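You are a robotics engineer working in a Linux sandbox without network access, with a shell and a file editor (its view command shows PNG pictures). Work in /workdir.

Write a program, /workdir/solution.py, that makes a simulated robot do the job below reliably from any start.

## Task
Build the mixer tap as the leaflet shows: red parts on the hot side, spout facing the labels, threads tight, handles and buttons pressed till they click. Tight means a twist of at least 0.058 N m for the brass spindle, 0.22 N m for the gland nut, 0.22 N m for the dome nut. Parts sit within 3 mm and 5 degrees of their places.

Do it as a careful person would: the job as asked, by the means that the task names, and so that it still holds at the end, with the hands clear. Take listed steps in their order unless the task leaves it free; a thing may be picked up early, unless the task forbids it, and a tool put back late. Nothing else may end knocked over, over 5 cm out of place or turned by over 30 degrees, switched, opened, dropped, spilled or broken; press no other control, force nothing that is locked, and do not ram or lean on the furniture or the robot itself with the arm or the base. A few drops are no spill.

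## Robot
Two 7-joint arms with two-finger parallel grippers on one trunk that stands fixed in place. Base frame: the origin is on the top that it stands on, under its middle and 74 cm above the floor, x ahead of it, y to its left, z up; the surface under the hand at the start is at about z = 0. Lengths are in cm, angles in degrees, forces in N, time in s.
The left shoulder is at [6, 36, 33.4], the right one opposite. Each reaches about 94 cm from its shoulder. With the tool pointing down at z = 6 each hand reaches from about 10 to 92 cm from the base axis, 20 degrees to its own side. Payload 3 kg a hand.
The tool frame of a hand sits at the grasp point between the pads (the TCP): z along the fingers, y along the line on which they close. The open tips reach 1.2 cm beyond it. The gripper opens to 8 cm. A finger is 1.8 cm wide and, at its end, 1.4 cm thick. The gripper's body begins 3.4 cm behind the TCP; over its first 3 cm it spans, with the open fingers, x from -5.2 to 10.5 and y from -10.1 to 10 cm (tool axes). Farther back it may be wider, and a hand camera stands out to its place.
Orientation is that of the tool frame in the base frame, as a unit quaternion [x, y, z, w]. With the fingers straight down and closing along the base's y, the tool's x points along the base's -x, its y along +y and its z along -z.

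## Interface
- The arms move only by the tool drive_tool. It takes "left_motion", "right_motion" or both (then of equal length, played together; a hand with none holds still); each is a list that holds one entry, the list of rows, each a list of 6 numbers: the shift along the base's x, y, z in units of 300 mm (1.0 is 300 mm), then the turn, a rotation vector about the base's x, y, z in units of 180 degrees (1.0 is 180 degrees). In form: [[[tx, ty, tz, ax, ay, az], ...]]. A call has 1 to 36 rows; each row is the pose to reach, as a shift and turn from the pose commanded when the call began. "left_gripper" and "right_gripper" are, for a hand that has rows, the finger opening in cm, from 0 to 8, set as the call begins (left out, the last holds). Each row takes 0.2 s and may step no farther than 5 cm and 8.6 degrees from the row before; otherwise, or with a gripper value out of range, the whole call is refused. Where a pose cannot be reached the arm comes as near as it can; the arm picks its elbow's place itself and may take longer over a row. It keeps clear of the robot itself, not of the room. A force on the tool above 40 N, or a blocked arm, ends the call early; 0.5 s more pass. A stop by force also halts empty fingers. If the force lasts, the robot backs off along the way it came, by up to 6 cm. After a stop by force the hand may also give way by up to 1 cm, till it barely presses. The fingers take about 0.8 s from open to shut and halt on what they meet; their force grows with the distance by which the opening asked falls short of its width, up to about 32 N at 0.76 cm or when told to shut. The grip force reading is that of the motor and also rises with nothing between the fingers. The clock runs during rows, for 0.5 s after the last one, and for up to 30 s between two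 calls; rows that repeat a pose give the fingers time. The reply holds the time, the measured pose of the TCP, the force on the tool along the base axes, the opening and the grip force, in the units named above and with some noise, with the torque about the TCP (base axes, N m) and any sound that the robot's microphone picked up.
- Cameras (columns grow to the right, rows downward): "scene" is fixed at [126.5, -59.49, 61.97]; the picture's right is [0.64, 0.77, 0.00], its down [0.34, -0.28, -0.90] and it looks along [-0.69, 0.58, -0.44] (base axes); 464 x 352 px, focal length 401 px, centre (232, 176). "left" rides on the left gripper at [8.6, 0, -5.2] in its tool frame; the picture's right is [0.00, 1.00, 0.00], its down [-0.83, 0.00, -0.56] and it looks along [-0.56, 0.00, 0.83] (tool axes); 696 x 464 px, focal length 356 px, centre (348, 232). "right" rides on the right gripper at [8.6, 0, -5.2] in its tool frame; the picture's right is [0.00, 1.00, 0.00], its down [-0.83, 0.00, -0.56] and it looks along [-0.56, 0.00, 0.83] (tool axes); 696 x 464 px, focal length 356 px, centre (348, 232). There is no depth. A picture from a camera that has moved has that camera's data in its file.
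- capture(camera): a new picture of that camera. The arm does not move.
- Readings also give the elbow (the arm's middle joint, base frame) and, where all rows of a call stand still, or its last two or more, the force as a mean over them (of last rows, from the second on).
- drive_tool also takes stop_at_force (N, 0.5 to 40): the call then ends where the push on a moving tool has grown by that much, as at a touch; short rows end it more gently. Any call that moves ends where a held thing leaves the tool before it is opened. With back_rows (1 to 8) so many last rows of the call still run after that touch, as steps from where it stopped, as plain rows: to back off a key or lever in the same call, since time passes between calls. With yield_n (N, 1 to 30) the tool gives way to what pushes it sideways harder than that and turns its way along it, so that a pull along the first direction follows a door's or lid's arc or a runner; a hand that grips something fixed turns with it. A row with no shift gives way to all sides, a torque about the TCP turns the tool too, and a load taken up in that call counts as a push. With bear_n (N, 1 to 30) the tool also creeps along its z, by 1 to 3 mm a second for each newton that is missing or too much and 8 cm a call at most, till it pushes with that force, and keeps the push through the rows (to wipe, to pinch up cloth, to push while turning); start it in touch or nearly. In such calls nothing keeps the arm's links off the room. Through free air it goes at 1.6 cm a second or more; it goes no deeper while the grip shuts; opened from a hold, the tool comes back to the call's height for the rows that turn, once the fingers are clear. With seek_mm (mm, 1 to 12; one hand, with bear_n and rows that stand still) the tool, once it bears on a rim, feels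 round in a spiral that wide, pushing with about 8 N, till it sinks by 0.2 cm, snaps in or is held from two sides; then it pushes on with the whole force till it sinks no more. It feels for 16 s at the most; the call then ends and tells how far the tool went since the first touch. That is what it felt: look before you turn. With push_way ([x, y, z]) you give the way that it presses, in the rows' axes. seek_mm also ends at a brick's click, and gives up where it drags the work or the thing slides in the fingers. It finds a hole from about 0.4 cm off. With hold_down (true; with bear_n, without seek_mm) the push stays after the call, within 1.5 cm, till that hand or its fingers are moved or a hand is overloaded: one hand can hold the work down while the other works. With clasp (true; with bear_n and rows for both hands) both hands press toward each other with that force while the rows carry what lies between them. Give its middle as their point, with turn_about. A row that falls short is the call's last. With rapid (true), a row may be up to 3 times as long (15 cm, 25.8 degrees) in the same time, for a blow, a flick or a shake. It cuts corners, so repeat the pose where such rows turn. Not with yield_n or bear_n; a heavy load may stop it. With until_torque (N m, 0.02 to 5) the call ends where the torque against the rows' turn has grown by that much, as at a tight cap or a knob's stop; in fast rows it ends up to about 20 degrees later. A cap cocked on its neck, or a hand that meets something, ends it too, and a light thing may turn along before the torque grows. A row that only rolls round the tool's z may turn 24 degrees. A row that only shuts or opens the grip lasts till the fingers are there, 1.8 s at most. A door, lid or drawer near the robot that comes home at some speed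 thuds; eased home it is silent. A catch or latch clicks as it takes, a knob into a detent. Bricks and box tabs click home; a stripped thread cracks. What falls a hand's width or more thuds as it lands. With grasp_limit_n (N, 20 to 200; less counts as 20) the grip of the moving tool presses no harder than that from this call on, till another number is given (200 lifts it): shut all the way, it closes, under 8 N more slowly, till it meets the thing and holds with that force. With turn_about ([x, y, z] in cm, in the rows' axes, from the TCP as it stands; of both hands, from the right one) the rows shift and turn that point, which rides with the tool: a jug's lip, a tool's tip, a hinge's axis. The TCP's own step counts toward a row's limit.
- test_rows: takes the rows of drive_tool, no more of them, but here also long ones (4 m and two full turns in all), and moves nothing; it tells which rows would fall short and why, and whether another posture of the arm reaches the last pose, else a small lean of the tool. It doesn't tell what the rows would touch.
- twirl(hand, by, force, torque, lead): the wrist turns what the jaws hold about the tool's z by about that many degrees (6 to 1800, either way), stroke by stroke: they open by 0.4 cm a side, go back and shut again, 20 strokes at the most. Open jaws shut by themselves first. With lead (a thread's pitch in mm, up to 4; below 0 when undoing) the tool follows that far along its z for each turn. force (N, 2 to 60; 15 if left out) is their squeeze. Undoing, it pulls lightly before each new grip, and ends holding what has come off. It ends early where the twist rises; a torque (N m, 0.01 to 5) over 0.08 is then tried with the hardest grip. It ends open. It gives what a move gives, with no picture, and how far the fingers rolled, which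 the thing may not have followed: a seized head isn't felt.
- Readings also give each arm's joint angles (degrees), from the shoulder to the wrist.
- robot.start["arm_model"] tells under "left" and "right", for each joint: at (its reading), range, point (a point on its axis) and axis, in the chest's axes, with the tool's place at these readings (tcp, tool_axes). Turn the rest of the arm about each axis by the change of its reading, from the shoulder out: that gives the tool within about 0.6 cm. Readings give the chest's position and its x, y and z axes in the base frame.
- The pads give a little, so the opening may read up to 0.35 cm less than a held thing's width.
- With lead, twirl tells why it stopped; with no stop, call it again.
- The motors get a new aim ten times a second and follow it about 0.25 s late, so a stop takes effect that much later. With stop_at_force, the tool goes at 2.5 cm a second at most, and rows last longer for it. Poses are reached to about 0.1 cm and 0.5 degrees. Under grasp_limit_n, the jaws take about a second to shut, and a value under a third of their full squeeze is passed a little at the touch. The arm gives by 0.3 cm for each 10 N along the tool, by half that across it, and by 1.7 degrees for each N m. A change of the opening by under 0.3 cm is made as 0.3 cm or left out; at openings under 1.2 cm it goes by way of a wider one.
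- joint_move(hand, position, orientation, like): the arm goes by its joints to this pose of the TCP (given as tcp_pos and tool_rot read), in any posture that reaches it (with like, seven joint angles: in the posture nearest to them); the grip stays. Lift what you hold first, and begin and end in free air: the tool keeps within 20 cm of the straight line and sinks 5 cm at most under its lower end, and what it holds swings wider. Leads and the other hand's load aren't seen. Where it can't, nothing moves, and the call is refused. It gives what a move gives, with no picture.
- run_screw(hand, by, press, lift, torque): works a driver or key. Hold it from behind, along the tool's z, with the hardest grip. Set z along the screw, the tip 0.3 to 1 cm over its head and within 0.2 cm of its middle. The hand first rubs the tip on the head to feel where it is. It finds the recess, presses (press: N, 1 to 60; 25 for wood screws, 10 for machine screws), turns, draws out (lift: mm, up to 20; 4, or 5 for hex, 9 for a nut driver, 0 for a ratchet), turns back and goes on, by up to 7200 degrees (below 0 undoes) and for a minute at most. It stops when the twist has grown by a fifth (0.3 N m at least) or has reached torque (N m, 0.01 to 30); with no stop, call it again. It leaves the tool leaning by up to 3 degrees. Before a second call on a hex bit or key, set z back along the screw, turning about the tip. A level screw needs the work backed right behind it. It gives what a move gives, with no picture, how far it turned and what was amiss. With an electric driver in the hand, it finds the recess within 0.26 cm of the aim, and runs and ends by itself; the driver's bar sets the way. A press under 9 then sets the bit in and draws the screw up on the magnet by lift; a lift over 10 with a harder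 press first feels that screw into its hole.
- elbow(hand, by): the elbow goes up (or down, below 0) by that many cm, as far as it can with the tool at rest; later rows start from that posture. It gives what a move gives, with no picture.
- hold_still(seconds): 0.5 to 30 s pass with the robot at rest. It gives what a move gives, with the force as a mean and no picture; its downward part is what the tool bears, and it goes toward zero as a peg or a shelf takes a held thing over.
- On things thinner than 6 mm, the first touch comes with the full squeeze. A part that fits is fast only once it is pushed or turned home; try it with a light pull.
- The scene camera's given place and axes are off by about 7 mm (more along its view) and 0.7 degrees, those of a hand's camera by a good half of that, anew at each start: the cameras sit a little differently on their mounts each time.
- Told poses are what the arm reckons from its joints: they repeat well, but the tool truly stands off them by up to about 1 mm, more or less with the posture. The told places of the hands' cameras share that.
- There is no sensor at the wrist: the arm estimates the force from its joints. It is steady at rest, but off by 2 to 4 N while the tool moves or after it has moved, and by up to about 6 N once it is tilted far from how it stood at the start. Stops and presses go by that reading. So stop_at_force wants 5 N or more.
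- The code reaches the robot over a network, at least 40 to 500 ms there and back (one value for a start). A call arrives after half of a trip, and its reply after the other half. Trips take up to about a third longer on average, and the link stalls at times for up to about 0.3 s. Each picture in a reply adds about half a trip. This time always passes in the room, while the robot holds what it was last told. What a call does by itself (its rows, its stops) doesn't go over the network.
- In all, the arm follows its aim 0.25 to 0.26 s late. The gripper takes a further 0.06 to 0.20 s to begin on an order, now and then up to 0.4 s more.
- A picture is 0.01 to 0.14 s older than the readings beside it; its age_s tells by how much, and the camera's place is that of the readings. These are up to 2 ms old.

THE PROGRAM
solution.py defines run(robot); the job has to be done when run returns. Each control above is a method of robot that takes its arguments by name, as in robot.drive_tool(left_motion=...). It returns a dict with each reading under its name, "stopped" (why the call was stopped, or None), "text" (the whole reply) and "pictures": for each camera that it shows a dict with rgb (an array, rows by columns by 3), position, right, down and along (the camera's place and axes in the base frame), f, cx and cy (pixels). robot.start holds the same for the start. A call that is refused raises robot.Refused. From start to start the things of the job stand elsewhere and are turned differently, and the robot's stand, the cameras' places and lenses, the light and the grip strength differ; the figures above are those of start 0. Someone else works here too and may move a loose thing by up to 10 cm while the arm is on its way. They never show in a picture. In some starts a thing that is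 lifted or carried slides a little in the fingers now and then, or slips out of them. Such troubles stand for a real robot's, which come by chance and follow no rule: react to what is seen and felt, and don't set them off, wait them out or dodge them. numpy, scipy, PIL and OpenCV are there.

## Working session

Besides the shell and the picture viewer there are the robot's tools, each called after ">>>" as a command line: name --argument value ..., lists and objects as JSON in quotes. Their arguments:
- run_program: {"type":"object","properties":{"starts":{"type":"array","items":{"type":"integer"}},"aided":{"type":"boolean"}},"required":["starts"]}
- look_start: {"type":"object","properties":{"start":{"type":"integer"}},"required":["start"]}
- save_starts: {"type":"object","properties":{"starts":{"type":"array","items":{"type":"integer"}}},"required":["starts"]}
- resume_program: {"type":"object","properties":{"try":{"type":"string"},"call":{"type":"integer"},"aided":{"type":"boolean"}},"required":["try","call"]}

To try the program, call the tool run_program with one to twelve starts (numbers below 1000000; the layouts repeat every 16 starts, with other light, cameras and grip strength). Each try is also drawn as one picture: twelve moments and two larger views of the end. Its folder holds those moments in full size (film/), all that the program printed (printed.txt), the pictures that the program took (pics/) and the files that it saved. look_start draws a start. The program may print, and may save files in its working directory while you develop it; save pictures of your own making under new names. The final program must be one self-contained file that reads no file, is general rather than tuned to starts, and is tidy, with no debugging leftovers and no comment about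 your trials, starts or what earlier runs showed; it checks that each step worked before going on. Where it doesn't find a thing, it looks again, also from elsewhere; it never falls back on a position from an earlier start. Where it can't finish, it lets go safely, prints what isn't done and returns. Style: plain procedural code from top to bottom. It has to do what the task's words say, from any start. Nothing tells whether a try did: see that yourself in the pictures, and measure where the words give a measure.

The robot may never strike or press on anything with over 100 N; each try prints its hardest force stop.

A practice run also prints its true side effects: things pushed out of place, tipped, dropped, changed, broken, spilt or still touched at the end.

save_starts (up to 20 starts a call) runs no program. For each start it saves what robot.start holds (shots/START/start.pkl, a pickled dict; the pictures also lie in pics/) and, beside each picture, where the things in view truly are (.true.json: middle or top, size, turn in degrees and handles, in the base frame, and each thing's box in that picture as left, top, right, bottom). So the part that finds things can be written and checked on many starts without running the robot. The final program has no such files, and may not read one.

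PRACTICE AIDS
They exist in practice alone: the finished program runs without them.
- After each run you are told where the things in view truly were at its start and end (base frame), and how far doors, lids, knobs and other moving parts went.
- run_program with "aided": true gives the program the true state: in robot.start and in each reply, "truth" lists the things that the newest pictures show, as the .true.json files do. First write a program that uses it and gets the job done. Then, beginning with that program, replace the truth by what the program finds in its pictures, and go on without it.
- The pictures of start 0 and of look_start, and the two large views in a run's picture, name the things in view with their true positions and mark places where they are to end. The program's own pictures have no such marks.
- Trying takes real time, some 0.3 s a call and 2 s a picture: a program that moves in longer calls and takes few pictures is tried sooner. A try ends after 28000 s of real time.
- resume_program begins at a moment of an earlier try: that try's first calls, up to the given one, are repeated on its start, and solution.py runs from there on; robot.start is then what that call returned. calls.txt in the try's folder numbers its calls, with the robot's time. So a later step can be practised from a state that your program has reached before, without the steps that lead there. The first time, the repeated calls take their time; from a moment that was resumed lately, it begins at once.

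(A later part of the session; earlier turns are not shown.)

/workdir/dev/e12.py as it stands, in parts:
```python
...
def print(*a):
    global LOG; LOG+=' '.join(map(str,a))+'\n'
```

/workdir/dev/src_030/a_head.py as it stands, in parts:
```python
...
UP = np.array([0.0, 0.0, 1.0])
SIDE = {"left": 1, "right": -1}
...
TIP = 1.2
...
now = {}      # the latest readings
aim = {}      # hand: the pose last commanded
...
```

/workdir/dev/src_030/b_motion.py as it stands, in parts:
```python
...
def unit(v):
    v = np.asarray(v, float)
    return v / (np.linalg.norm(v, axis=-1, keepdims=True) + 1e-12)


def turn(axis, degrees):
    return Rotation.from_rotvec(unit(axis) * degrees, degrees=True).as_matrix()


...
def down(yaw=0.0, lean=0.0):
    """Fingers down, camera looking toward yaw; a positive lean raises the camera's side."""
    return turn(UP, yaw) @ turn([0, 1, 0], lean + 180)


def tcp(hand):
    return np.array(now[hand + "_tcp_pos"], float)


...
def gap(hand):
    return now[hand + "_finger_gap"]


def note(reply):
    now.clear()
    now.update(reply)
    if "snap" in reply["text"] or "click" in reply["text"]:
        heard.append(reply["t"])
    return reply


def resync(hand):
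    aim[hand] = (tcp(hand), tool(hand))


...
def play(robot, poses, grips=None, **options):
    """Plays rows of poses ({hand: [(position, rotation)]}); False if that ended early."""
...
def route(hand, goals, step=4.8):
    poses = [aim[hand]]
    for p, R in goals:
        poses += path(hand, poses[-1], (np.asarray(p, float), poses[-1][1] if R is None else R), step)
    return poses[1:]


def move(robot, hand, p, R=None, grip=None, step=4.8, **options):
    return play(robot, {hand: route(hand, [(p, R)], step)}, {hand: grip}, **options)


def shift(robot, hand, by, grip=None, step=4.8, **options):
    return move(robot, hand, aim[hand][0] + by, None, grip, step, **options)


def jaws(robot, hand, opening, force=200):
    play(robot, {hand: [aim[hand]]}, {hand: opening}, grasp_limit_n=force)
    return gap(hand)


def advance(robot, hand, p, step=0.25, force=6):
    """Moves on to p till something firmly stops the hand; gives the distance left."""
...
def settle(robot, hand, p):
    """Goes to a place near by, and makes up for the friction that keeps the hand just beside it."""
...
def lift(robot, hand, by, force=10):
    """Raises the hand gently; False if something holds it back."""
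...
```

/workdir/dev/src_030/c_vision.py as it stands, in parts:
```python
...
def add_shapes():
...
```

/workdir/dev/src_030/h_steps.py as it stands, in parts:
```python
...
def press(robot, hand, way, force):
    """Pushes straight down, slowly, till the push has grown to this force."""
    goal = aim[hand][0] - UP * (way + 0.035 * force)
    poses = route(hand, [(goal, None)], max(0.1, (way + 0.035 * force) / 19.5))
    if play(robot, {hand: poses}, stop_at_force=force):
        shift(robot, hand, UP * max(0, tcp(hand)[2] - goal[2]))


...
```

```bash
cd /workdir; for d in runs/029* runs/030*; do echo -n "$(basename $d): "; grep -E "FEEL seal|DONE seal|TROUBLE.*seal" $d/log.txt | awk '/FEEL/{printf "%s ", $NF} /DONE/{printf "DONE "} /TROUBLE/{printf "[%s %s %s] ", $6,$7,$8}'; echo; done; cat dev/x6.py; grep -h "seek_mm" runs/02[6-9]*/log.txt runs/030*/log.txt | sed 's/.*| stopped/stopped/' | cut -c1-140 | sort | uniq -c
```

```text
029_start64: 
029_start65: 
029_start66: 
029_start70: 
029_start75: 
029_start78: 
030_start80: 3.39 0.01 DONE 
030_start82: [slipped in the] 0.01 0.03 DONE 
030_start83: 3.55 0.02 DONE 
030_start84: [slipped in the] 3.53 0.06 DONE 
030_start85: 
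030_start87: 
030_start88: 3.43 0.09 DONE 
030_start90: 3.87 0.00 DONE 
030_start91: 4.10 4.04 [is not on] 4.20 [slipped in the] [is to be] 
030_start93: 3.03 0.02 DONE 


LOG = []
def say(*a):
    LOG.append(' '.join(x if isinstance(x, str) else np.array2string(np.asarray(x, float), precision=2, suppress_small=True, separator=',') for x in a))
def tru(robot, name, near):
    t = robot.capture(camera='right')['truth']; t = t['things'] if isinstance(t, dict) else t
    return min((q for q in t if name in q['name']), key=lambda q: np.linalg.norm(np.subtract(q['centre'], near)), default=dict(centre=[0, 0, 0], tilt=-1))
def run(robot):
    try: go(robot)
    finally: open('log.txt', 'w').write('\n'.join(LOG) + '\n')
def go(robot):
    add_shapes(); note(robot.start); h = 'right'
    for k in SIDE: resync(k)
    t = robot.start['truth']; t = t['things'] if isinstance(t, dict) else t
    b = next(q for q in t if 'seal' in q['name']); Y0 = b['centre'][1] + 34
    rng = np.random.default_rng(int(robot.start['pictures']['scene']['rgb'].sum()))
    others = [q for q in t if 'centre' in q and 'seal' not in q['name']]
    Q = max((np.array([x, Y0 + y, 0.]) for x in range(48, 64) for y in range(-33, -19)), key=lambda p: min(np.linalg.norm((p - q['centre'])[:2]) - 6 * ('spout' in q['name']) for q in others))
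    move(robot, 'left', [50, 40, 35])
    def over(p, grip=None, yaw=0, high=15):
        play(robot, {h: route(h, [(aim[h][0] * [1, 1, 0] + UP * high, None)] + [(p * [1, 1, 0] + UP * high, down(yaw))] * 2 + [(p + UP * 2, down(yaw))], 3.5)}, {h: grip})
    def seen():
        q = tru(robot, 'seal', tcp(h)); return np.subtract(q['centre'], tcp(h)), q['tilt'], np.array(q['centre'])
    def raise_(by, force):
        goal = aim[h][0] + UP * by; log = ''
        for _ in range(3):
            if move(robot, h, goal, step=0.4, stop_at_force=force): break
            log += 'L' if 'left the tool' in str(now['stopped']) else 'F'
        return log or '-'
    s = np.array([67, Y0 - 34, 1.95]); over(s + UP, 4.6)
    for k in range(3):
        advance(robot, h, s + UP * 0.7 + [*rng.normal(0, 0.07, 2), 0], step=0.5); jaws(robot, h, 0, 20)
        n = raise_(2.4, 18); d, tilt, c = seen()
        say('A %s gap %.2f below %.2f tilt %d' % (n, gap(h), -d[2], tilt), d[:2])
        if d[2] > -1.6: break
        jaws(robot, h, 4.6); s = c - UP * 0.25
    P = np.array([50.5, Y0, 0])
    while now['t'] < 600:
        over(P + UP * 11.7, None, 45)
        m = rng.choice([0.1, 0.1, 0.8, 1.6]); off = down(45) @ [rng.uniform(-0.15, 0.15), rng.choice([-1, 1]) * rng.uniform(0.12, 0.25), 0]
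        d0 = seen()[0]
        if d0[2] > -1.7 and gap(h) > 1:
            q = P + off - d0 * [1, 1, 0]
            move(robot, h, q + UP * (11.05 + m - d0[2]), step=0.4); move(robot, h, q + UP * (11.05 + m - d0[2]), step=0.4); d0, _, c0 = seen()
            jaws(robot, h, 4.9); d, tilt, c = seen()
            line = ['R h%.1f' % m, 'off', ((c0 - P) @ down(45))[:2], 'below %.2f' % -d0[2], '-> z %.2f tilt %d' % (c[2], tilt), ((c - P) @ down(45))[:2]]
            for k in range(3):
                if c[2] < 9 or (k and tilt < 30): break
                w, z, by = rng.choice([3.0, 3.3]), rng.choice([9.6, 10.0]), rng.choice([0.8, 1.2])
                move(robot, h, P + UP * max(12, aim[h][0][2]), down(45), step=2); advance(robot, h, P + UP * z, step=0.6); jaws(robot, h, w, 20); t1 = seen()[1]
                shift(robot, h, UP * by, step=0.3); t2 = seen()[1]; jaws(robot, h, 4.9); d, tilt, c = seen()
                line += ['| comb w%.1f z%.1f by%.1f: %d %d -> z %.2f tilt %d' % (w, z, by, t1, t2, c[2], tilt), ((c - P) @ down(45))[:2]]
            say(*line)
            for k in range(5):
                if np.linalg.norm((c - P)[:2]) > 1.3 or c[2] < 8.5: say('fell', c); break
                yaw = 45 if tilt < 35 else (heading(c - P) + 90) % 180 - 90
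                move(robot, h, c + UP * 3.5, down(yaw), 4.9); advance(robot, h, c * [1, 1, 0] + UP * (c[2] + 0.3), step=0.5)
                jaws(robot, h, (2.9, 3.1, 2.7, 2.9, 2.5)[k], 20); n = raise_(2.2, 15); jaws(robot, h, 0, 20); d, tilt, c = seen()
                if d[2] > -1.6 and gap(h) > 0.3: break
                jaws(robot, h, 4.9); d, tilt, c = seen()
            else: say('stuck', c); return
            if c[2] > 8.5:
                over(Q + UP * 3, None); advance(robot, h, Q + UP * 2.3, step=0.5); jaws(robot, h, 3.7); shift(robot, h, UP * 3, 4.9)
            else: over(c + UP * 10, 4.9)
        else: say('lost'); over(Q + UP * 8, 4.9)
        d, tilt, c = seen()
        if tilt > 10 and tilt < 170 or abs(c[2] - 1.15) > 0.3: say('odd', c, tilt); return
        move(robot, h, c + UP * 3.5, down(0), 4.6); advance(robot, h, c * [1, 1, 0] + UP * 1.85, step=0.4); jaws(robot, h, 0, 20); raise_(2, 18)
      1     #116 t227 drive l bear_n=9 seek_mm=3 [ 50.3 ,-21.33, 13.9 ] yaw -1 lean 0 F [2.,2.,6.] gap 1.08 E-8 the left tool went since the first t
      1     #357 t1133 drive r bear_n=9 seek_mm=3 [50.47,-6.  ,10.82] yaw 90 lean 1 F [-3.,-2., 9.] gap 3.45 E-4 the right tool went since the first
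      6 stopped in row 3 (left hand): it sank and bears again, or is held from two sides; the commanded pose is now the measured one
     12 stopped in row 3 (right hand): it sank and bears again, or is held from two sides; the commanded pose is now the measured one
      1 stopped in row 3 (right hand): the force on the tool passed its limit at 40 N (the readings are from after the stop); the commande
```

```bash
cd /workdir; cat build.sh; cat > dev/x7.py <<'EOF'


def tru(robot, name, cam='right'):
    t = robot.capture(camera=cam)['truth']; t = t['things'] if isinstance(t, dict) else t
    return [(q['centre'], q.get('tilt'), q.get('yaw')) for q in t if name in q['name']]
def run(robot):
    note(robot.start); h = 'right'
    for k in SIDE: resync(k)
    print(now['t'], tcp(h), tru(robot, 'seal'), tru(robot, 'seal', 'scene'))
    shift(robot, h, UP * 2, step=1)
    print(now['t'], tcp(h), tru(robot, 'seal'), tru(robot, 'seal', 'scene'))
    jaws(robot, h, 8)
    print(now['t'], tcp(h), tru(robot, 'seal'), tru(robot, 'seal', 'scene'))
    shift(robot, h, UP * 6, step=2)
    print(now['t'], tcp(h), tru(robot, 'seal'), tru(robot, 'seal', 'scene'))
EOF
./build.sh dev/x7.py
```

```text
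#!/bin/sh
# usage: build.sh [extra files appended after the program]
cd /workdir && cat src/[a-z]_*.py "$@" > solution.py && python -m py_compile solution.py && wc -l solution.py
1616 solution.py
```

>>> resume_program --try "030_start82" --call 482 --aided true

```text
start 82: the program ran to its end; ended at 1222 s after 11 calls; force stops 0; side effects: none; picture: runs/031_start82/film.png
truly, at the start (base frame, cm): brass washer middle [67.0, -33.5, 2.2], turned 90.0 degrees; cone packing middle [59.5, -40.0, 2.3], turned 90.0 degrees; black jumper valve middle [58.4, -35.6, 2.5], turned 86.0 degrees; brass washer middle [67.0, 21.5, 2.2], turned 90.0 degrees; cone packing middle [59.5, 28.0, 2.3], turned 90.0 degrees; spout seal middle [67.0, -40.0, 2.2], turned 90.0 degrees; swivel spout middle [60.7, -13.9, 2.9], turned -167.0 degrees; brass spindle middle [53.1, -38.1, 1.7], turned -156.0 degrees; gland nut middle [49.0, -29.3, 2.0], turned -33.0 degrees; fluted handle middle [42.3, -38.0, 2.6], turned -135.0 degrees; brass spindle middle [59.1, 7.6, 1.7], turned -113.0 degrees; gland nut middle [53.8, 12.9, 2.0], turned 98.0 degrees; fluted handle middle [42.0, 24.2, 2.6], turned 125.0 degrees; blue index button middle [56.6, -27.7, 1.7], turned -166.0 degrees; dome nut middle [50.0, 25.6, 1.9], turned 62.0 degrees; mixer body middle [50.5, -6.0, 5.9], turned 90.0 degrees
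truly, at the end (base frame, cm): brass washer middle [50.6, -16.2, 8.0], turned 142.0 degrees; cone packing middle [50.5, -16.2, 8.5], turned 90.0 degrees; brass washer middle [50.4, 4.2, 8.0], turned 90.0 degrees; cone packing middle [50.4, 4.1, 8.5], turned 87.0 degrees; spout seal middle [58.5, 1.0, 1.2], turned -15.0 degrees; swivel spout middle [60.7, -13.9, 2.9], turned -167.0 degrees; brass spindle middle [50.5, -16.1, 9.1], turned -48.0 degrees; gland nut middle [50.5, -16.1, 8.1], turned -81.0 degrees; fluted handle middle [42.3, -38.0, 2.6], turned -135.0 degrees; red index button middle [42.2, 1.5, 1.7], turned 8.0 degrees; brass spindle middle [50.4, 4.2, 9.1], turned -84.0 degrees; gland nut middle [50.4, 4.2, 8.1], turned 162.0 degrees; fluted handle middle [42.0, 24.2, 2.6], turned 125.0 degrees; blue index button middle [56.6, -27.7, 1.7], turned -166.0 degrees; dome nut middle [50.0, 25.6, 1.9], turned 62.0 degrees; mixer body middle [50.5, -6.0, 5.9], turned 90.0 degrees
1217.0 [50.62 -5.98  7.39] [([58.5, 1.0, 1.2], 0, -15.0)] [([58.5, 1.0, 1.2], 0, -15.0)]
1218.4 [50.55 -5.99  9.34] [([58.5, 1.0, 1.2], 0, -15.0)] [([58.5, 1.0, 1.2], 0, -15.0)]
1220.0 [50.56 -5.98  9.34] [([58.5, 1.0, 1.2], 0, -15.0)] [([58.5, 1.0, 1.2], 0, -15.0)]
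1221.4 [50.5  -6.01 15.32] [([58.5, 1.0, 1.2], 0, -15.0)] [([58.5, 1.0, 1.2], 0, -15.0)]
```

```bash
cd /workdir; cat > dev/x8.py <<'EOF'


LOG = []
def say(*a):
    LOG.append(' '.join(x if isinstance(x, str) else np.array2string(np.asarray(x, float), precision=2, suppress_small=True, separator=',') for x in a))
def tru(robot, name, near):
    t = robot.capture(camera='right')['truth']; t = t['things'] if isinstance(t, dict) else t
    return min((q for q in t if name in q['name']), key=lambda q: np.linalg.norm(np.subtract(q['centre'], near)), default=dict(centre=[0, 0, 0], tilt=-1))
def run(robot):
    try: go(robot)
    finally: open('log.txt', 'w').write('\n'.join(LOG) + '\n')
def go(robot):
    add_shapes(); note(robot.start); h = 'right'
    for k in SIDE: resync(k)
    t = robot.start['truth']; t = t['things'] if isinstance(t, dict) else t
    b = next(q for q in t if 'seal' in q['name']); Y0 = b['centre'][1] + 34
    rng = np.random.default_rng(int(robot.start['pictures']['scene']['rgb'].sum()))
    move(robot, 'left', [50, 40, 35])
    def over(p, grip=None, yaw=0, high=15):
        play(robot, {h: route(h, [(aim[h][0] * [1, 1, 0] + UP * high, None)] + [(p * [1, 1, 0] + UP * high, down(yaw))] * 2 + [(p + UP * 2, down(yaw))], 3.5)}, {h: grip})
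    def seen():
        q = tru(robot, 'seal', tcp(h)); return np.subtract(q['centre'], tcp(h)), q['tilt'], np.array(q['centre'])
    def show():
        d, tilt, c = seen(); return 'z%.1f t%d o%s' % (c[2], tilt, np.round(((c - P) @ down(45))[:2], 1).tolist())
    P = np.array([50.5, Y0, 0])
    def probe(yaw):
        R = down(yaw, 35); flat = unit(R[:, 0] * [1, 1, 0])
        at = lambda z: P + UP * z - flat * 0.4 - R @ [-0.9, 0, TIP]
        move(robot, h, np.append(aim[h][0][:2], 15)); move(robot, h, at(12), R, 2.5, grasp_limit_n=200); jaws(robot, h, 2.5)
        advance(robot, h, at(5.2), step=0.4); z = tcp(h)[2] - at(0)[2]
        move(robot, h, at(12), step=2); move(robot, h, P + UP * 14, down(45)); return '%.2f' % z
    over(P + UP * 12, 2.5, 45); say('PROBE none', probe(45), probe(135))
    s = np.array([67, Y0 - 34, 1.95]); over(s + UP, 4.6)
    for k in range(3):
        advance(robot, h, s + UP * 0.7, step=0.5); jaws(robot, h, 0, 20)
        lift(robot, h, UP * 2.4, 18); d, tilt, c = seen()
        if d[2] > -1.6: break
        jaws(robot, h, 4.6); s = c - UP * 0.25
    over(P + UP * 11.7, None, 45); d0 = seen()[0]; q = P - d0 * [1, 1, 0]
    settle(robot, h, q + UP * (11.15 - d0[2])); jaws(robot, h, 3.7); jaws(robot, h, 4.9); say('first', show())
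    def comb(yaw, z=9.6, by=None, w=3.3):
        move(robot, h, np.append(aim[h][0][:2], max(13, aim[h][0][2])), step=2); move(robot, h, P + UP * 13, down(yaw), 4.9); jaws(robot, h, 4.9)
        advance(robot, h, P + UP * z, step=0.6); jaws(robot, h, w, 20); shift(robot, h, UP * (1.2 + 9.6 - z), step=0.3)
        if by is not None: shift(robot, h, by, step=0.2)
        jaws(robot, h, 4.9)
    def feel():
        move(robot, h, np.append(aim[h][0][:2], 13.5), step=2); move(robot, h, P + UP * 13.5, None, 2.5, grasp_limit_n=200); jaws(robot, h, 2.5)
        advance(robot, h, P + UP * 9.4, step=0.4); return tcp(h)[2] - 7.4
    while now['t'] < 900:
        d, tilt, c = seen()
        if np.linalg.norm((c - P)[:2]) > 1.3 or c[2] < 7.5: say('gone', show()); break
        a = rng.uniform(0, 360); comb(rng.choice([45, 135]), min(9.6, c[2] + 0.2), turn(UP, a)[:, 0] * rng.uniform(0.3, 0.65), 3.0 if c[2] < 9.1 else 3.3)
        line = ['S', show()]; yaws = np.linspace(45, 135, 16)
        for k in range(5):
            comb(yaws[0]); line += ['| C%d' % yaws[0], show()]; e = feel(); line += ['f%.2f' % e]
            if e > 3.75 and k % 3 < 2: yaws = yaws[::-1]; continue
            for j in range(2):
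                if e > 3:
                    play(robot, {h: [(aim[h][0], down(yaw)) for yaw in yaws]}, bear_n=9); resync(h); yaws = yaws[::-1]
                    e = tcp(h)[2] - 7.4; line += ['T%.2f g%.2f' % (e, gap(h))]
                    if gap(h) > 2.62: break
                if e > 2.6:
                    move(robot, h, P + UP * (7.8 + e), down(yaws[0])); press(robot, h, e + 0.4 - 2.6 - 0.6, 28); e = tcp(h)[2] - 7.4; line += ['P%.2f' % e]
                if e < 2.8: break
            if e < 2.8: break
        say(*line, 'OK' if e < 2.8 else 'FAIL', show())
    move(robot, h, P + UP * 13, down(45), 2.5); advance(robot, h, P + UP * 7.2, step=0.4, force=20); say('end', show(), 'PROBE', probe(45), probe(135))
EOF
./build.sh dev/x8.py
```

```text
1668 solution.py
```

>>> run_program --starts '[64,65,66,91]' --aided true

```text
start 64: the program ran to its end; ended at 940 s after 646 calls; force stops 0; side effects: none; picture: runs/032_start64/film.png
truly, at the start (base frame, cm): red jumper valve middle [59.3, 18.1, 2.5], turned -21.0 degrees; brass washer middle [67.0, -28.5, 2.2], turned 90.0 degrees; cone packing middle [59.5, -35.0, 2.3], turned 90.0 degrees; black jumper valve middle [53.9, -28.5, 2.5], turned 155.0 degrees; brass washer middle [67.0, 26.5, 2.2], turned 90.0 degrees; cone packing middle [59.5, 33.0, 2.3], turned 90.0 degrees; spout seal middle [67.0, -35.0, 2.2], turned 90.0 degrees; swivel spout middle [65.7, 0.1, 2.9], turned -105.0 degrees; brass spindle middle [43.5, -34.1, 1.7], turned 168.0 degrees; gland nut middle [54.5, -34.5, 2.0], turned -150.0 degrees; fluted handle middle [64.0, -23.3, 2.6], turned 96.0 degrees; red index button middle [71.4, 19.7, 1.7], turned 177.0 degrees; brass spindle middle [65.6, 9.6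, 1.7], turned 110.0 degrees; gland nut middle [51.3, 19.6, 2.0], turned 91.0 degrees; fluted handle middle [34.9, 25.2, 1.7], turned -141.0 degrees; blue index button middle [47.4, -27.7, 1.7], turned 146.0 degrees
truly, at the end (base frame, cm): red jumper valve middle [59.3, 18.1, 2.5], turned -21.0 degrees; brass washer middle [67.0, -28.5, 2.2], turned 90.0 degrees; cone packing middle [59.5, -35.0, 2.3], turned 90.0 degrees; black jumper valve middle [53.9, -28.5, 2.5], turned 155.0 degrees; brass washer middle [67.0, 26.5, 2.2], turned 90.0 degrees; cone packing middle [59.5, 33.0, 2.3], turned 90.0 degrees; spout seal middle [50.6, -1.0, 6.0], turned -170.0 degrees; swivel spout middle [65.6, 0.1, 2.9], turned -105.0 degrees; brass spindle middle [43.5, -34.1, 1.7], turned 168.0 degrees; gland nut middle [54.5, -34.5, 2.0], turned -150.0 degrees; fluted handle middle [64.0, -23.3, 2.6], turned 96.0 degrees; red index button middle [71.4, 19.7, 1.7], turned 177.0 degrees; brass spindle middle [65.6, 9.6, 1.7], turned 110.0 degrees; gland nut middle [51.3, 19.6, 2.0], turned 91.0 degrees; fluted handle middle [34.9, 25.2, 1.7], turned -141.0 degrees; blue index button middle [47.4, -27.7, 1.7], turned 146.0 degrees

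start 65: the program ran to its end; ended at 951 s after 711 calls; force stops 2, the hardest at 40 N; side effects: none; picture: runs/032_start65/film.png
truly, at the start (base frame, cm): red jumper valve middle [70.3, 5.9, 2.5], turned 110.0 degrees; brass washer middle [67.0, -28.5, 2.2], turned 90.0 degrees; cone packing middle [59.5, -35.0, 2.3], turned 90.0 degrees; black jumper valve middle [70.9, -25.2, 2.5], turned -85.0 degrees; brass washer middle [67.0, 26.5, 2.2], turned 90.0 degrees; cone packing middle [59.5, 33.0, 2.3], turned 90.0 degrees; spout seal middle [67.0, -35.0, 2.2], turned 90.0 degrees; swivel spout middle [69.1, -5.9, 2.9], turned 3.0 degrees; brass spindle middle [40.9, -35.7, 1.7], turned 24.0 degrees; gland nut middle [54.5, -30.4, 2.0], turned 84.0 degrees; fluted handle middle [47.2, -37.7, 2.6], turned -100.0 degrees; red index button middle [63.9, 13.4, 1.7], turned -96.0 degrees; brass spindle middle [42.6, 17.2, 1.7], turned -174.0 degrees; gland nut middle [48.8, 24.7, 2.0], turned 10.0 degrees; fluted handle middle [35.3, 29.0, 1.7], turned 38.0 degrees; blue index button middle [48.7, -28.4, 1.7], turned -151.0 degrees
truly, at the end (base frame, cm): red jumper valve middle [70.3, 6.0, 2.5], turned 110.0 degrees; brass washer middle [67.0, -28.4, 2.2], turned 90.0 degrees; cone packing middle [59.6, -34.9, 2.3], turned 90.0 degrees; black jumper valve middle [70.9, -25.1, 2.5], turned -85.0 degrees; brass washer middle [67.0, 26.5, 2.2], turned 90.0 degrees; cone packing middle [59.5, 33.1, 2.3], turned 90.0 degrees; spout seal middle [50.5, -1.0, 6.2], turned 14.0 degrees; swivel spout middle [69.2, -5.9, 2.9], turned 3.0 degrees; brass spindle middle [40.9, -35.6, 1.7], turned 24.0 degrees; gland nut middle [54.5,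 -30.4, 2.0], turned 84.0 degrees; fluted handle middle [47.3, -37.7, 2.6], turned -100.0 degrees; red index button middle [63.9, 13.4, 1.7], turned -96.0 degrees; brass spindle middle [42.6, 17.3, 1.7], turned -174.0 degrees; gland nut middle [48.8, 24.7, 2.0], turned 10.0 degrees; fluted handle middle [35.3, 29.0, 1.7], turned 38.0 degrees; blue index button middle [48.7, -28.4, 1.7], turned -151.0 degrees

start 66: the program ran to its end; ended at 964 s after 660 calls; force stops 0; side effects: none; picture: runs/032_start66/film.png
truly, at the start (base frame, cm): red jumper valve middle [40.6, 15.4, 2.5], turned -17.0 degrees; brass washer middle [67.0, -33.5, 2.2], turned 90.0 degrees; cone packing middle [59.5, -40.0, 2.3], turned 90.0 degrees; black jumper valve middle [58.4, -35.6, 2.5], turned 86.0 degrees; brass washer middle [67.0, 21.5, 2.2], turned 90.0 degrees; cone packing middle [59.5, 28.0, 2.3], turned 90.0 degrees; spout seal middle [67.0, -40.0, 2.2], turned 90.0 degrees; swivel spout middle [60.7, -13.9, 2.9], turned -167.0 degrees; brass spindle middle [53.1, -38.1, 1.7], turned -156.0 degrees; gland nut middle [49.0, -29.3, 2.0], turned -33.0 degrees; fluted handle middle [42.3, -38.0, 2.6], turned -135.0 degrees; brass spindle middle [59.1, 7.6, 1.7], turned -113.0 degrees; gland nut middle [53.8, 12.9, 2.0], turned 98.0 degrees; fluted handle middle [42.0, 24.2, 2.6], turned 125.0 degrees; blue index button middle [56.6, -27.7, 1.7], turned -166.0 degrees; dome nut middle [50.0, 25.6, 1.9], turned 62.0 degrees
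truly, at the end (base frame, cm): red jumper valve middle [40.6, 15.4, 2.5], turned -17.0 degrees; brass washer middle [67.1, -33.5, 2.2], turned 90.0 degrees; cone packing middle [59.6, -40.0, 2.3], turned 90.0 degrees; black jumper valve middle [58.5, -35.6, 2.5], turned 86.0 degrees; brass washer middle [67.0, 21.5, 2.2], turned 90.0 degrees; cone packing middle [59.5, 28.0, 2.3], turned 90.0 degrees; spout seal middle [50.5, -6.0, 7.5], turned -109.0 degrees; swivel spout middle [60.7, -13.8, 2.9], turned -167.0 degrees; brass spindle middle [53.1, -38.1, 1.7], turned -156.0 degrees; gland nut middle [49.1, -29.3, 2.0], turned -33.0 degrees; fluted handle middle [42.4, -38.0, 2.6], turned -135.0 degrees; red index button middle [42.3, 1.5, 1.7], turned 8.0 degrees; brass spindle middle [59.2, 7.6, 1.7], turned -113.0 degrees; gland nut middle [53.8, 12.9, 2.0], turned 98.0 degrees; fluted handle middle [42.0, 24.2, 2.6], turned 125.0 degrees; blue index button middle [56.7, -27.7, 1.7], turned -166.0 degrees

start 91: the program ran to its end; ended at 999 s after 657 calls; force stops 0; side effects: none; picture: runs/032_start91/film.png
truly, at the start (base frame, cm): red jumper valve middle [60.0, 10.8, 2.5], turned -55.0 degrees; brass washer middle [67.0, -28.5, 2.2], turned 90.0 degrees; cone packing middle [59.5, -35.0, 2.3], turned 90.0 degrees; black jumper valve middle [42.9, -36.1, 2.5], turned -104.0 degrees; brass washer middle [67.0, 26.5, 2.2], turned 90.0 degrees; cone packing middle [59.5, 33.0, 2.3], turned 90.0 degrees; spout seal middle [67.0, -35.0, 2.2], turned 90.0 degrees; swivel spout middle [65.8, -12.0, 2.5], turned 93.0 degrees; brass spindle middle [48.8, -25.7, 1.7], turned -117.0 degrees; gland nut middle [50.4, -33.9, 2.0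], turned 7.0 degrees; fluted handle middle [41.3, -23.7, 2.6], turned -70.0 degrees; red index button middle [63.9, 15.7, 1.7], turned -101.0 degrees; gland nut middle [54.0, 21.7, 2.0], turned -139.0 degrees; fluted handle middle [49.2, 35.7, 2.6], turned 176.0 degrees; blue index button middle [56.8, -29.7, 1.7], turned -160.0 degrees; dome nut middle [64.8, 35.0, 1.9], turned -169.0 degrees
truly, at the end (base frame, cm): red jumper valve middle [60.0, 10.8, 2.5], turned -55.0 degrees; brass washer middle [67.0, -28.5, 2.2], turned 90.0 degrees; cone packing middle [59.5, -35.0, 2.3], turned 90.0 degrees; black jumper valve middle [42.9, -36.1, 2.5], turned -104.0 degrees; brass washer middle [67.0, 26.5, 2.2], turned 90.0 degrees; cone packing middle [59.5, 33.0, 2.3], turned 90.0 degrees; spout seal middle [50.6, -1.0, 6.0], turned -132.0 degrees; swivel spout middle [65.8, -12.0, 2.5], turned 93.0 degrees; brass spindle middle [48.8, -25.7, 1.7], turned -117.0 degrees; gland nut middle [50.4, -33.9, 2.0], turned 7.0 degrees; fluted handle middle [41.3, -23.7, 2.6], turned -70.0 degrees; red index button middle [63.9, 15.7, 1.7], turned -101.0 degrees; brass spindle middle [41.9, 5.0, 1.7], turned 110.0 degrees; gland nut middle [54.0, 21.7, 2.0], turned -139.0 degrees; fluted handle middle [49.2, 35.7, 2.6], turned 176.0 degrees; blue index button middle [56.8, -29.7, 1.7], turned -160.0 degrees
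```

```bash
cd /workdir; for s in 64 65 66 91; do echo == $s; cut -c1-330 runs/032_start$s/log.txt | sed 's/\[//g; s/\]//g; s/, /,/g'; done
```

```text
== 64
PROBE none 5.69 5.70
first z9.8 t4 o-0.1,0.1
S z9.5 t20 o-0.3,0.0 | C45 z9.5 t23 o-0.1,0.0 f3.90 | C135 z9.6 t7 o0.1,-0.0 f3.79 | C45 z9.6 t5 o0.1,-0.1 f3.74 T2.52 g2.52 OK z8.5 t0 o-0.1,-0.1
S z9.7 t9 o0.2,-0.2 | C45 z9.5 t13 o0.1,-0.0 f3.75 T2.31 g2.55 OK z8.2 t0 o-0.1,-0.1
S z9.5 t22 o0.2,-0.2 | C45 z9.6 t11 o0.1,0.1 f3.92 | C135 z9.7 t8 o-0.1,0.2 f3.89 | C45 z9.7 t4 o-0.0,0.0 f3.65 T2.53 g2.45 OK z8.5 t0 o-0.0,0.0
S z9.6 t18 o-0.2,-0.2 | C45 z9.5 t19 o-0.1,0.0 f3.84 | C135 z9.7 t9 o-0.0,0.0 f3.80 | C45 z9.6 t5 o-0.0,0.0 f3.74 T2.72 g2.52 P2.46 OK z8.4 t0 o-0.0,0.0
S z9.6 t18 o0.4,0.1 | C45 z9.6 t18 o0.3,-0.0 f3.85 | C135 z9.5 t4 o-0.0,0.0 f3.38 T2.35 g2.52 OK z8.3 t0 o-0.0,0.0
S z9.6 t16 o-0.1,-0.3 | C45 z9.5 t16 o-0.1,0.0 f3.80 | C135 z9.5 t16 o-0.0,0.0 f3.41 T2.30 g2.52 OK z8.2 t0 o-0.0,0.0
S z9.5 t19 o-0.1,-0.3 | C45 z9.5 t14 o-0.1,0.0 f3.80 | C135 z9.6 t10 o-0.0,0.0 f3.53 T2.39 g2.55 OK z8.3 t0 o-0.0,0.0
S z9.5 t23 o-0.2,0.1 | C45 z9.6 t23 o-0.2,0.1 f3.96 | C135 z9.5 t9 o-0.0,0.0 f3.43 T2.34 g2.45 OK z8.3 t0 o-0.0,0.0
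S z9.6 t18 o-0.0,-0.3 | C45 z9.5 t8 o-0.0,0.0 f3.42 T2.42 g2.55 OK z8.3 t0 o-0.1,-0.1
S z9.5 t21 o0.1,-0.2 | C45 z9.5 t10 o0.1,0.1 f3.45 T2.28 g2.52 OK z8.2 t0 o-0.0,0.0
S z9.4 t29 o0.1,-0.1 | C45 z9.5 t11 o0.1,-0.0 f3.21 T2.24 g2.48 OK z8.2 t0 o-0.0,0.0
S z9.6 t18 o0.3,-0.1 | C45 z9.6 t15 o0.2,-0.1 f3.77 | C135 z9.6 t8 o-0.1,-0.1 f3.89 | C45 z9.7 t7 o-0.1,-0.1 f3.76 T2.92 g2.48 P2.45 OK z8.4 t0 o-0.0,0.0
S z9.6 t11 o0.1,0.2 | C45 z9.5 t2 o-0.0,0.0 f3.30 T2.13 g2.52 OK z8.1 t0 o-0.1,-0.1
S z9.5 t20 o-0.0,-0.3 | C45 z9.6 t4 o-0.1,0.1 f3.62 T2.55 g2.48 OK z8.5 t0 o-0.0,0.0
S z9.4 t23 o0.1,0.2 | C45 z9.5 t4 o-0.0,0.0 f3.42 T2.38 g2.48 OK z8.3 t0 o-0.1,-0.1
S z9.5 t21 o0.2,0.2 | C45 z9.6 t21 o0.2,0.1 f3.90 | C135 z9.6 t11 o-0.1,0.1 f3.94 | C45 z9.7 t9 o-0.1,0.0 f3.77 T2.67 g2.45 P2.36 OK z8.3 t0 o-0.1,-0.1
end z6.0 t0 o-0.1,-0.1 PROBE 6.22 6.20
== 65
PROBE none 5.72 5.72
first z9.8 t4 o0.1,0.1
S z10.2 t44 o0.3,0.3 | C45 z9.4 t28 o0.2,-0.1 f3.89 | C135 z9.5 t28 o0.1,-0.1 f4.06 | C45 z9.4 t9 o0.1,-0.1 f3.25 T2.60 g2.50 OK z8.5 t0 o-0.1,-0.1
S z9.5 t23 o0.2,-0.1 | C45 z9.5 t22 o0.1,-0.0 f3.79 | C135 z9.5 t24 o0.1,-0.0 f3.88 | C45 z9.3 t13 o0.1,-0.0 f3.27 T2.60 g2.53 OK z8.5 t0 o-0.0,0.0
S z9.4 t25 o0.1,0.1 | C45 z9.4 t14 o0.1,-0.0 f3.27 T2.69 g2.46 P2.55 OK z8.5 t0 o-0.0,0.0
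S z9.6 t19 o-0.1,0.1 | C45 z9.5 t8 o-0.0,0.0 f3.54 T2.98 g2.55 P2.53 OK z8.5 t0 o-0.0,0.0
S z9.6 t14 o0.4,0.1 | C45 z9.6 t11 o0.3,-0.0 f3.85 | C135 z9.5 t10 o-0.0,0.0 f3.82 | C45 z9.4 t9 o-0.0,0.0 f3.60 T3.04 g2.46 P2.62 OK z8.5 t0 o-0.0,0.0
S z9.4 t25 o0.1,0.2 | C45 z9.5 t26 o0.1,0.1 f4.01 | C135 z9.4 t19 o0.1,0.1 f3.77 | C45 z9.5 t29 o0.1,0.2 f3.86 T3.35 g2.75 | C135 z9.5 t16 o0.1,0.2 f3.93 | C45 z9.5 t18 o0.1,0.1 f3.42 T2.85 g2.48 P2.61 OK z8.5 t0 o-0.0,0.0
S z9.5 t25 o0.3,-0.1 | C45 z9.4 t24 o0.3,-0.0 f4.03 | C135 z9.5 t28 o0.1,-0.0 f3.39 T3.24 g2.76 | C45 z9.7 t9 o0.1,-0.0 f3.55 T2.91 g2.53 P2.54 OK z8.4 t0 o-0.1,0.0
S z9.6 t10 o-0.1,-0.1 | C45 z9.6 t11 o-0.1,-0.1 f3.85 | C135 z9.4 t6 o-0.0,0.0 f3.40 T2.66 g2.50 P2.60 OK z8.5 t0 o-0.1,-0.1
S z9.4 t27 o-0.0,-0.1 | C45 z9.4 t28 o-0.0,-0.1 f3.90 | C135 z9.4 t27 o-0.0,-0.1 f3.90 | C45 z9.5 t27 o-0.0,-0.1 f4.04 T3.65 g2.55 P2.41 OK z8.3 t0 o-0.1,-0.1
S z9.6 t16 o0.3,-0.1 | C45 z9.5 t23 o0.3,-0.0 f3.97 | C135 z9.5 t24 o0.1,-0.0 f3.92 | C45 z9.4 t8 o0.1,0.1 f3.44 T2.66 g2.53 P2.53 OK z8.4 t0 o-0.0,0.0
S z9.7 t10 o-0.4,-0.1 | C45 z9.6 t13 o-0.3,0.1 f3.95 | C135 z9.4 t6 o-0.1,0.1 f3.39 T2.65 g2.52 P2.60 OK z8.5 t0 o-0.1,0.0
S z9.7 t16 o-0.2,0.1 | C45 z9.4 t19 o-0.1,0.0 f3.87 | C135 z9.6 t28 o-0.1,-0.1 f4.17 | C45 z9.7 t22 o-0.0,0.0 f3.81 T3.08 g2.48 P2.58 OK z8.5 t0 o-0.0,0.0
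S z9.7 t8 o-0.2,0.1 | C45 z9.6 t10 o-0.1,0.1 f3.91 | C135 z9.6 t8 o-0.0,0.1 f3.80 | C45 z9.6 t5 o-0.0,0.0 f3.61 T3.04 g2.46 P2.61 OK z8.5 t0 o-0.0,0.0
end z6.5 t0 o-0.0,0.0 PROBE 6.50 6.41
== 66
PROBE none 5.73 5.73
first z9.8 t2 o-0.0,0.0
S z9.6 t22 o0.2,-0.1 | C45 z9.5 t21 o0.3,-0.0 f3.94 | C135 z9.6 t25 o0.1,-0.0 f3.91 | C45 z9.5 t11 o0.1,-0.0 f3.69 T3.01 g2.52 P2.70 OK z8.6 t0 o-0.1,0.1
S z9.4 t28 o-0.0,-0.1 | C45 z9.4 t30 o-0.0,-0.1 f4.25 | C135 z9.4 t26 o-0.0,-0.1 f4.11 | C45 z9.5 t30 o-0.0,-0.1 f4.19 T3.59 g2.79 | C135 z9.4 t21 o-0.0,-0.1 f4.06 | C45 z9.5 t11 o-0.0,0.1 f3.88 FAIL z9.5 t11 o-0.0,0.1
S z10.1 t39 o-0.2,0.1 | C45 z9.4 t20 o-0.0,-0.1 f3.97 | C135 z9.5 t18 o-0.0,-0.1 f3.95 | C45 z9.5 t10 o0.1,0.1 f3.85 T3.23 g2.49 P2.52 OK z8.5 t0 o-0.0,0.0
S z9.8 t7 o-0.1,0.1 | C45 z9.7 t6 o-0.1,0.1 f3.75 T3.24 g2.52 P2.61 OK z8.6 t0 o-0.0,0.0
S z9.4 t29 o-0.1,-0.1 | C45 z9.3 t25 o-0.0,0.0 f3.92 | C135 z9.4 t25 o-0.0,0.0 f4.12 | C45 z9.3 t24 o-0.0,0.0 f3.78 T3.52 g2.55 P2.67 OK z8.6 t0 o-0.0,0.0
S z9.5 t24 o-0.1,0.1 | C45 z9.3 t29 o-0.1,0.1 f4.06 | C135 z9.3 t29 o-0.1,0.1 f4.24 | C45 z9.7 t29 o-0.1,0.0 f4.01 T3.45 g2.49 P2.53 OK z8.4 t0 o-0.0,0.0
S z9.4 t27 o-0.0,0.1 | C45 z9.6 t13 o-0.1,0.0 f3.86 | C135 z9.7 t13 o-0.0,0.0 f3.56 T3.06 g2.49 P2.61 OK z8.5 t0 o-0.0,0.0
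S z9.5 t24 o0.1,-0.2 | C45 z9.6 t29 o0.1,-0.2 f4.12 | C135 z9.5 t19 o-0.1,-0.2 f4.05 | C45 z9.5 t10 o-0.0,0.0 f3.56 T2.84 g2.43 P2.63 OK z8.6 t0 o-0.0,0.0
S z9.6 t16 o0.4,0.1 | C45 z9.6 t17 o0.3,-0.0 f3.91 | C135 z9.5 t10 o-0.1,-0.1 f3.80 | C45 z9.3 t10 o-0.0,0.0 f3.25 T2.61 g2.55 P2.51 OK z8.4 t0 o-0.0,0.0
S z9.4 t25 o-0.1,0.1 | C45 z9.6 t12 o-0.1,-0.1 f3.94 | C135 z9.6 t12 o-0.1,-0.1 f3.56 T3.05 g2.52 P2.60 OK z8.5 t0 o-0.0,0.0
S z9.6 t15 o0.3,0.1 | C45 z9.4 t24 o0.1,-0.0 f3.87 | C135 z9.5 t27 o0.1,-0.0 f3.98 | C45 z9.4 t18 o0.1,-0.0 f3.70 T3.03 g2.52 P2.56 OK z8.5 t0 o-0.0,0.0
S z9.5 t23 o-0.2,-0.1 | C45 z9.5 t23 o-0.1,0.0 f3.97 | C135 z9.6 t1 o0.1,0.1 f3.56 T3.04 g2.52 P2.51 OK z8.4 t0 o-0.0,0.0
end z7.6 t0 o-0.0,0.0 PROBE 7.84 7.76
== 91
PROBE none 5.76 5.76
first z9.6 t17 o-0.0,-0.1
S z10.1 t50 o0.1,-0.5 | C45 z9.7 t4 o-0.0,0.0 f3.72 T2.73 g2.51 P2.40 OK z8.3 t0 o-0.1,-0.1
S z9.5 t23 o0.3,-0.0 | C45 z9.3 t29 o0.1,-0.0 f4.08 | C135 z9.4 t28 o0.1,-0.0 f3.44 T3.53 g2.64 | C45 z9.7 t6 o0.1,-0.1 f3.61 T2.77 g2.54 P2.52 OK z8.4 t0 o-0.1,0.0
S z9.4 t25 o0.2,0.1 | C45 z9.4 t25 o0.1,-0.0 f3.87 | C135 z9.6 t4 o-0.0,0.0 f3.54 T2.57 g2.51 OK z8.4 t0 o-0.1,0.1
S z9.7 t7 o0.2,0.1 | C45 z9.7 t10 o0.2,-0.1 f3.59 T2.63 g2.51 P2.38 OK z8.3 t0 o-0.1,-0.1
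S z9.6 t10 o0.1,0.2 | C45 z9.6 t10 o-0.0,0.0 f3.65 T2.64 g2.54 P2.45 OK z8.3 t0 o-0.1,0.0
S z9.4 t28 o-0.1,0.1 | C45 z9.4 t29 o-0.1,0.1 f4.17 | C135 z9.5 t18 o-0.1,0.1 f4.04 | C45 z9.6 t6 o-0.1,-0.1 f3.75 T2.58 g2.51 OK z8.5 t0 o-0.1,-0.1
S z9.6 t18 o-0.3,0.0 | C45 z9.4 t29 o-0.1,0.0 f4.04 | C135 z9.4 t30 o-0.1,0.1 f4.30 | C45 z9.6 t23 o-0.1,0.0 f3.96 T2.91 g2.54 P2.43 OK z8.3 t0 o-0.0,0.0
S z9.5 t25 o0.1,-0.2 | C45 z9.6 t6 o-0.0,0.0 f3.79 | C135 z9.6 t8 o-0.1,-0.1 f3.90 | C45 z9.6 t8 o-0.1,-0.1 f3.86 T3.00 g2.51 P2.50 OK z8.3 t0 o-0.0,0.0
S z9.5 t20 o-0.0,0.3 | C45 z9.6 t25 o-0.0,0.1 f4.01 | C135 z9.3 t24 o0.1,0.1 f4.06 | C45 z9.4 t26 o-0.0,0.1 f4.06 T3.33 g2.45 P2.56 OK z8.5 t0 o-0.0,0.0
S z9.6 t14 o0.1,-0.2 | C45 z9.7 t5 o0.1,-0.1 f3.58 T2.65 g2.54 P2.36 OK z8.2 t0 o-0.1,-0.1
S z9.7 t10 o0.1,0.2 | C45 z9.5 t6 o0.1,-0.1 f3.34 T2.23 g2.54 OK z8.1 t0 o-0.0,0.0
S z9.5 t18 o-0.1,0.0 | C45 z9.4 t28 o-0.1,0.0 f4.03 | C135 z9.4 t29 o-0.1,0.0 f4.24 | C45 z9.4 t26 o-0.1,0.0 f4.01 T2.74 g2.51 P2.43 OK z8.3 t0 o-0.1,-0.1
S z9.5 t21 o0.2,-0.2 | C45 z9.5 t13 o0.2,-0.1 f3.91 | C135 z9.7 t2 o-0.1,-0.1 f3.80 | C45 z9.6 t4 o-0.1,-0.1 f3.77 T2.57 g2.45 OK z8.4 t0 o-0.1,-0.1
S z9.4 t24 o-0.1,0.2 | C45 z9.5 t26 o-0.1,0.1 f4.08 | C135 z9.4 t19 o-0.1,0.1 f3.99 | C45 z9.6 t28 o-0.0,0.1 f4.15 T3.48 g2.51 P2.39 OK z8.3 t0 o-0.1,-0.1
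end z6.1 t0 o-0.1,-0.1 PROBE 6.31 6.26
```

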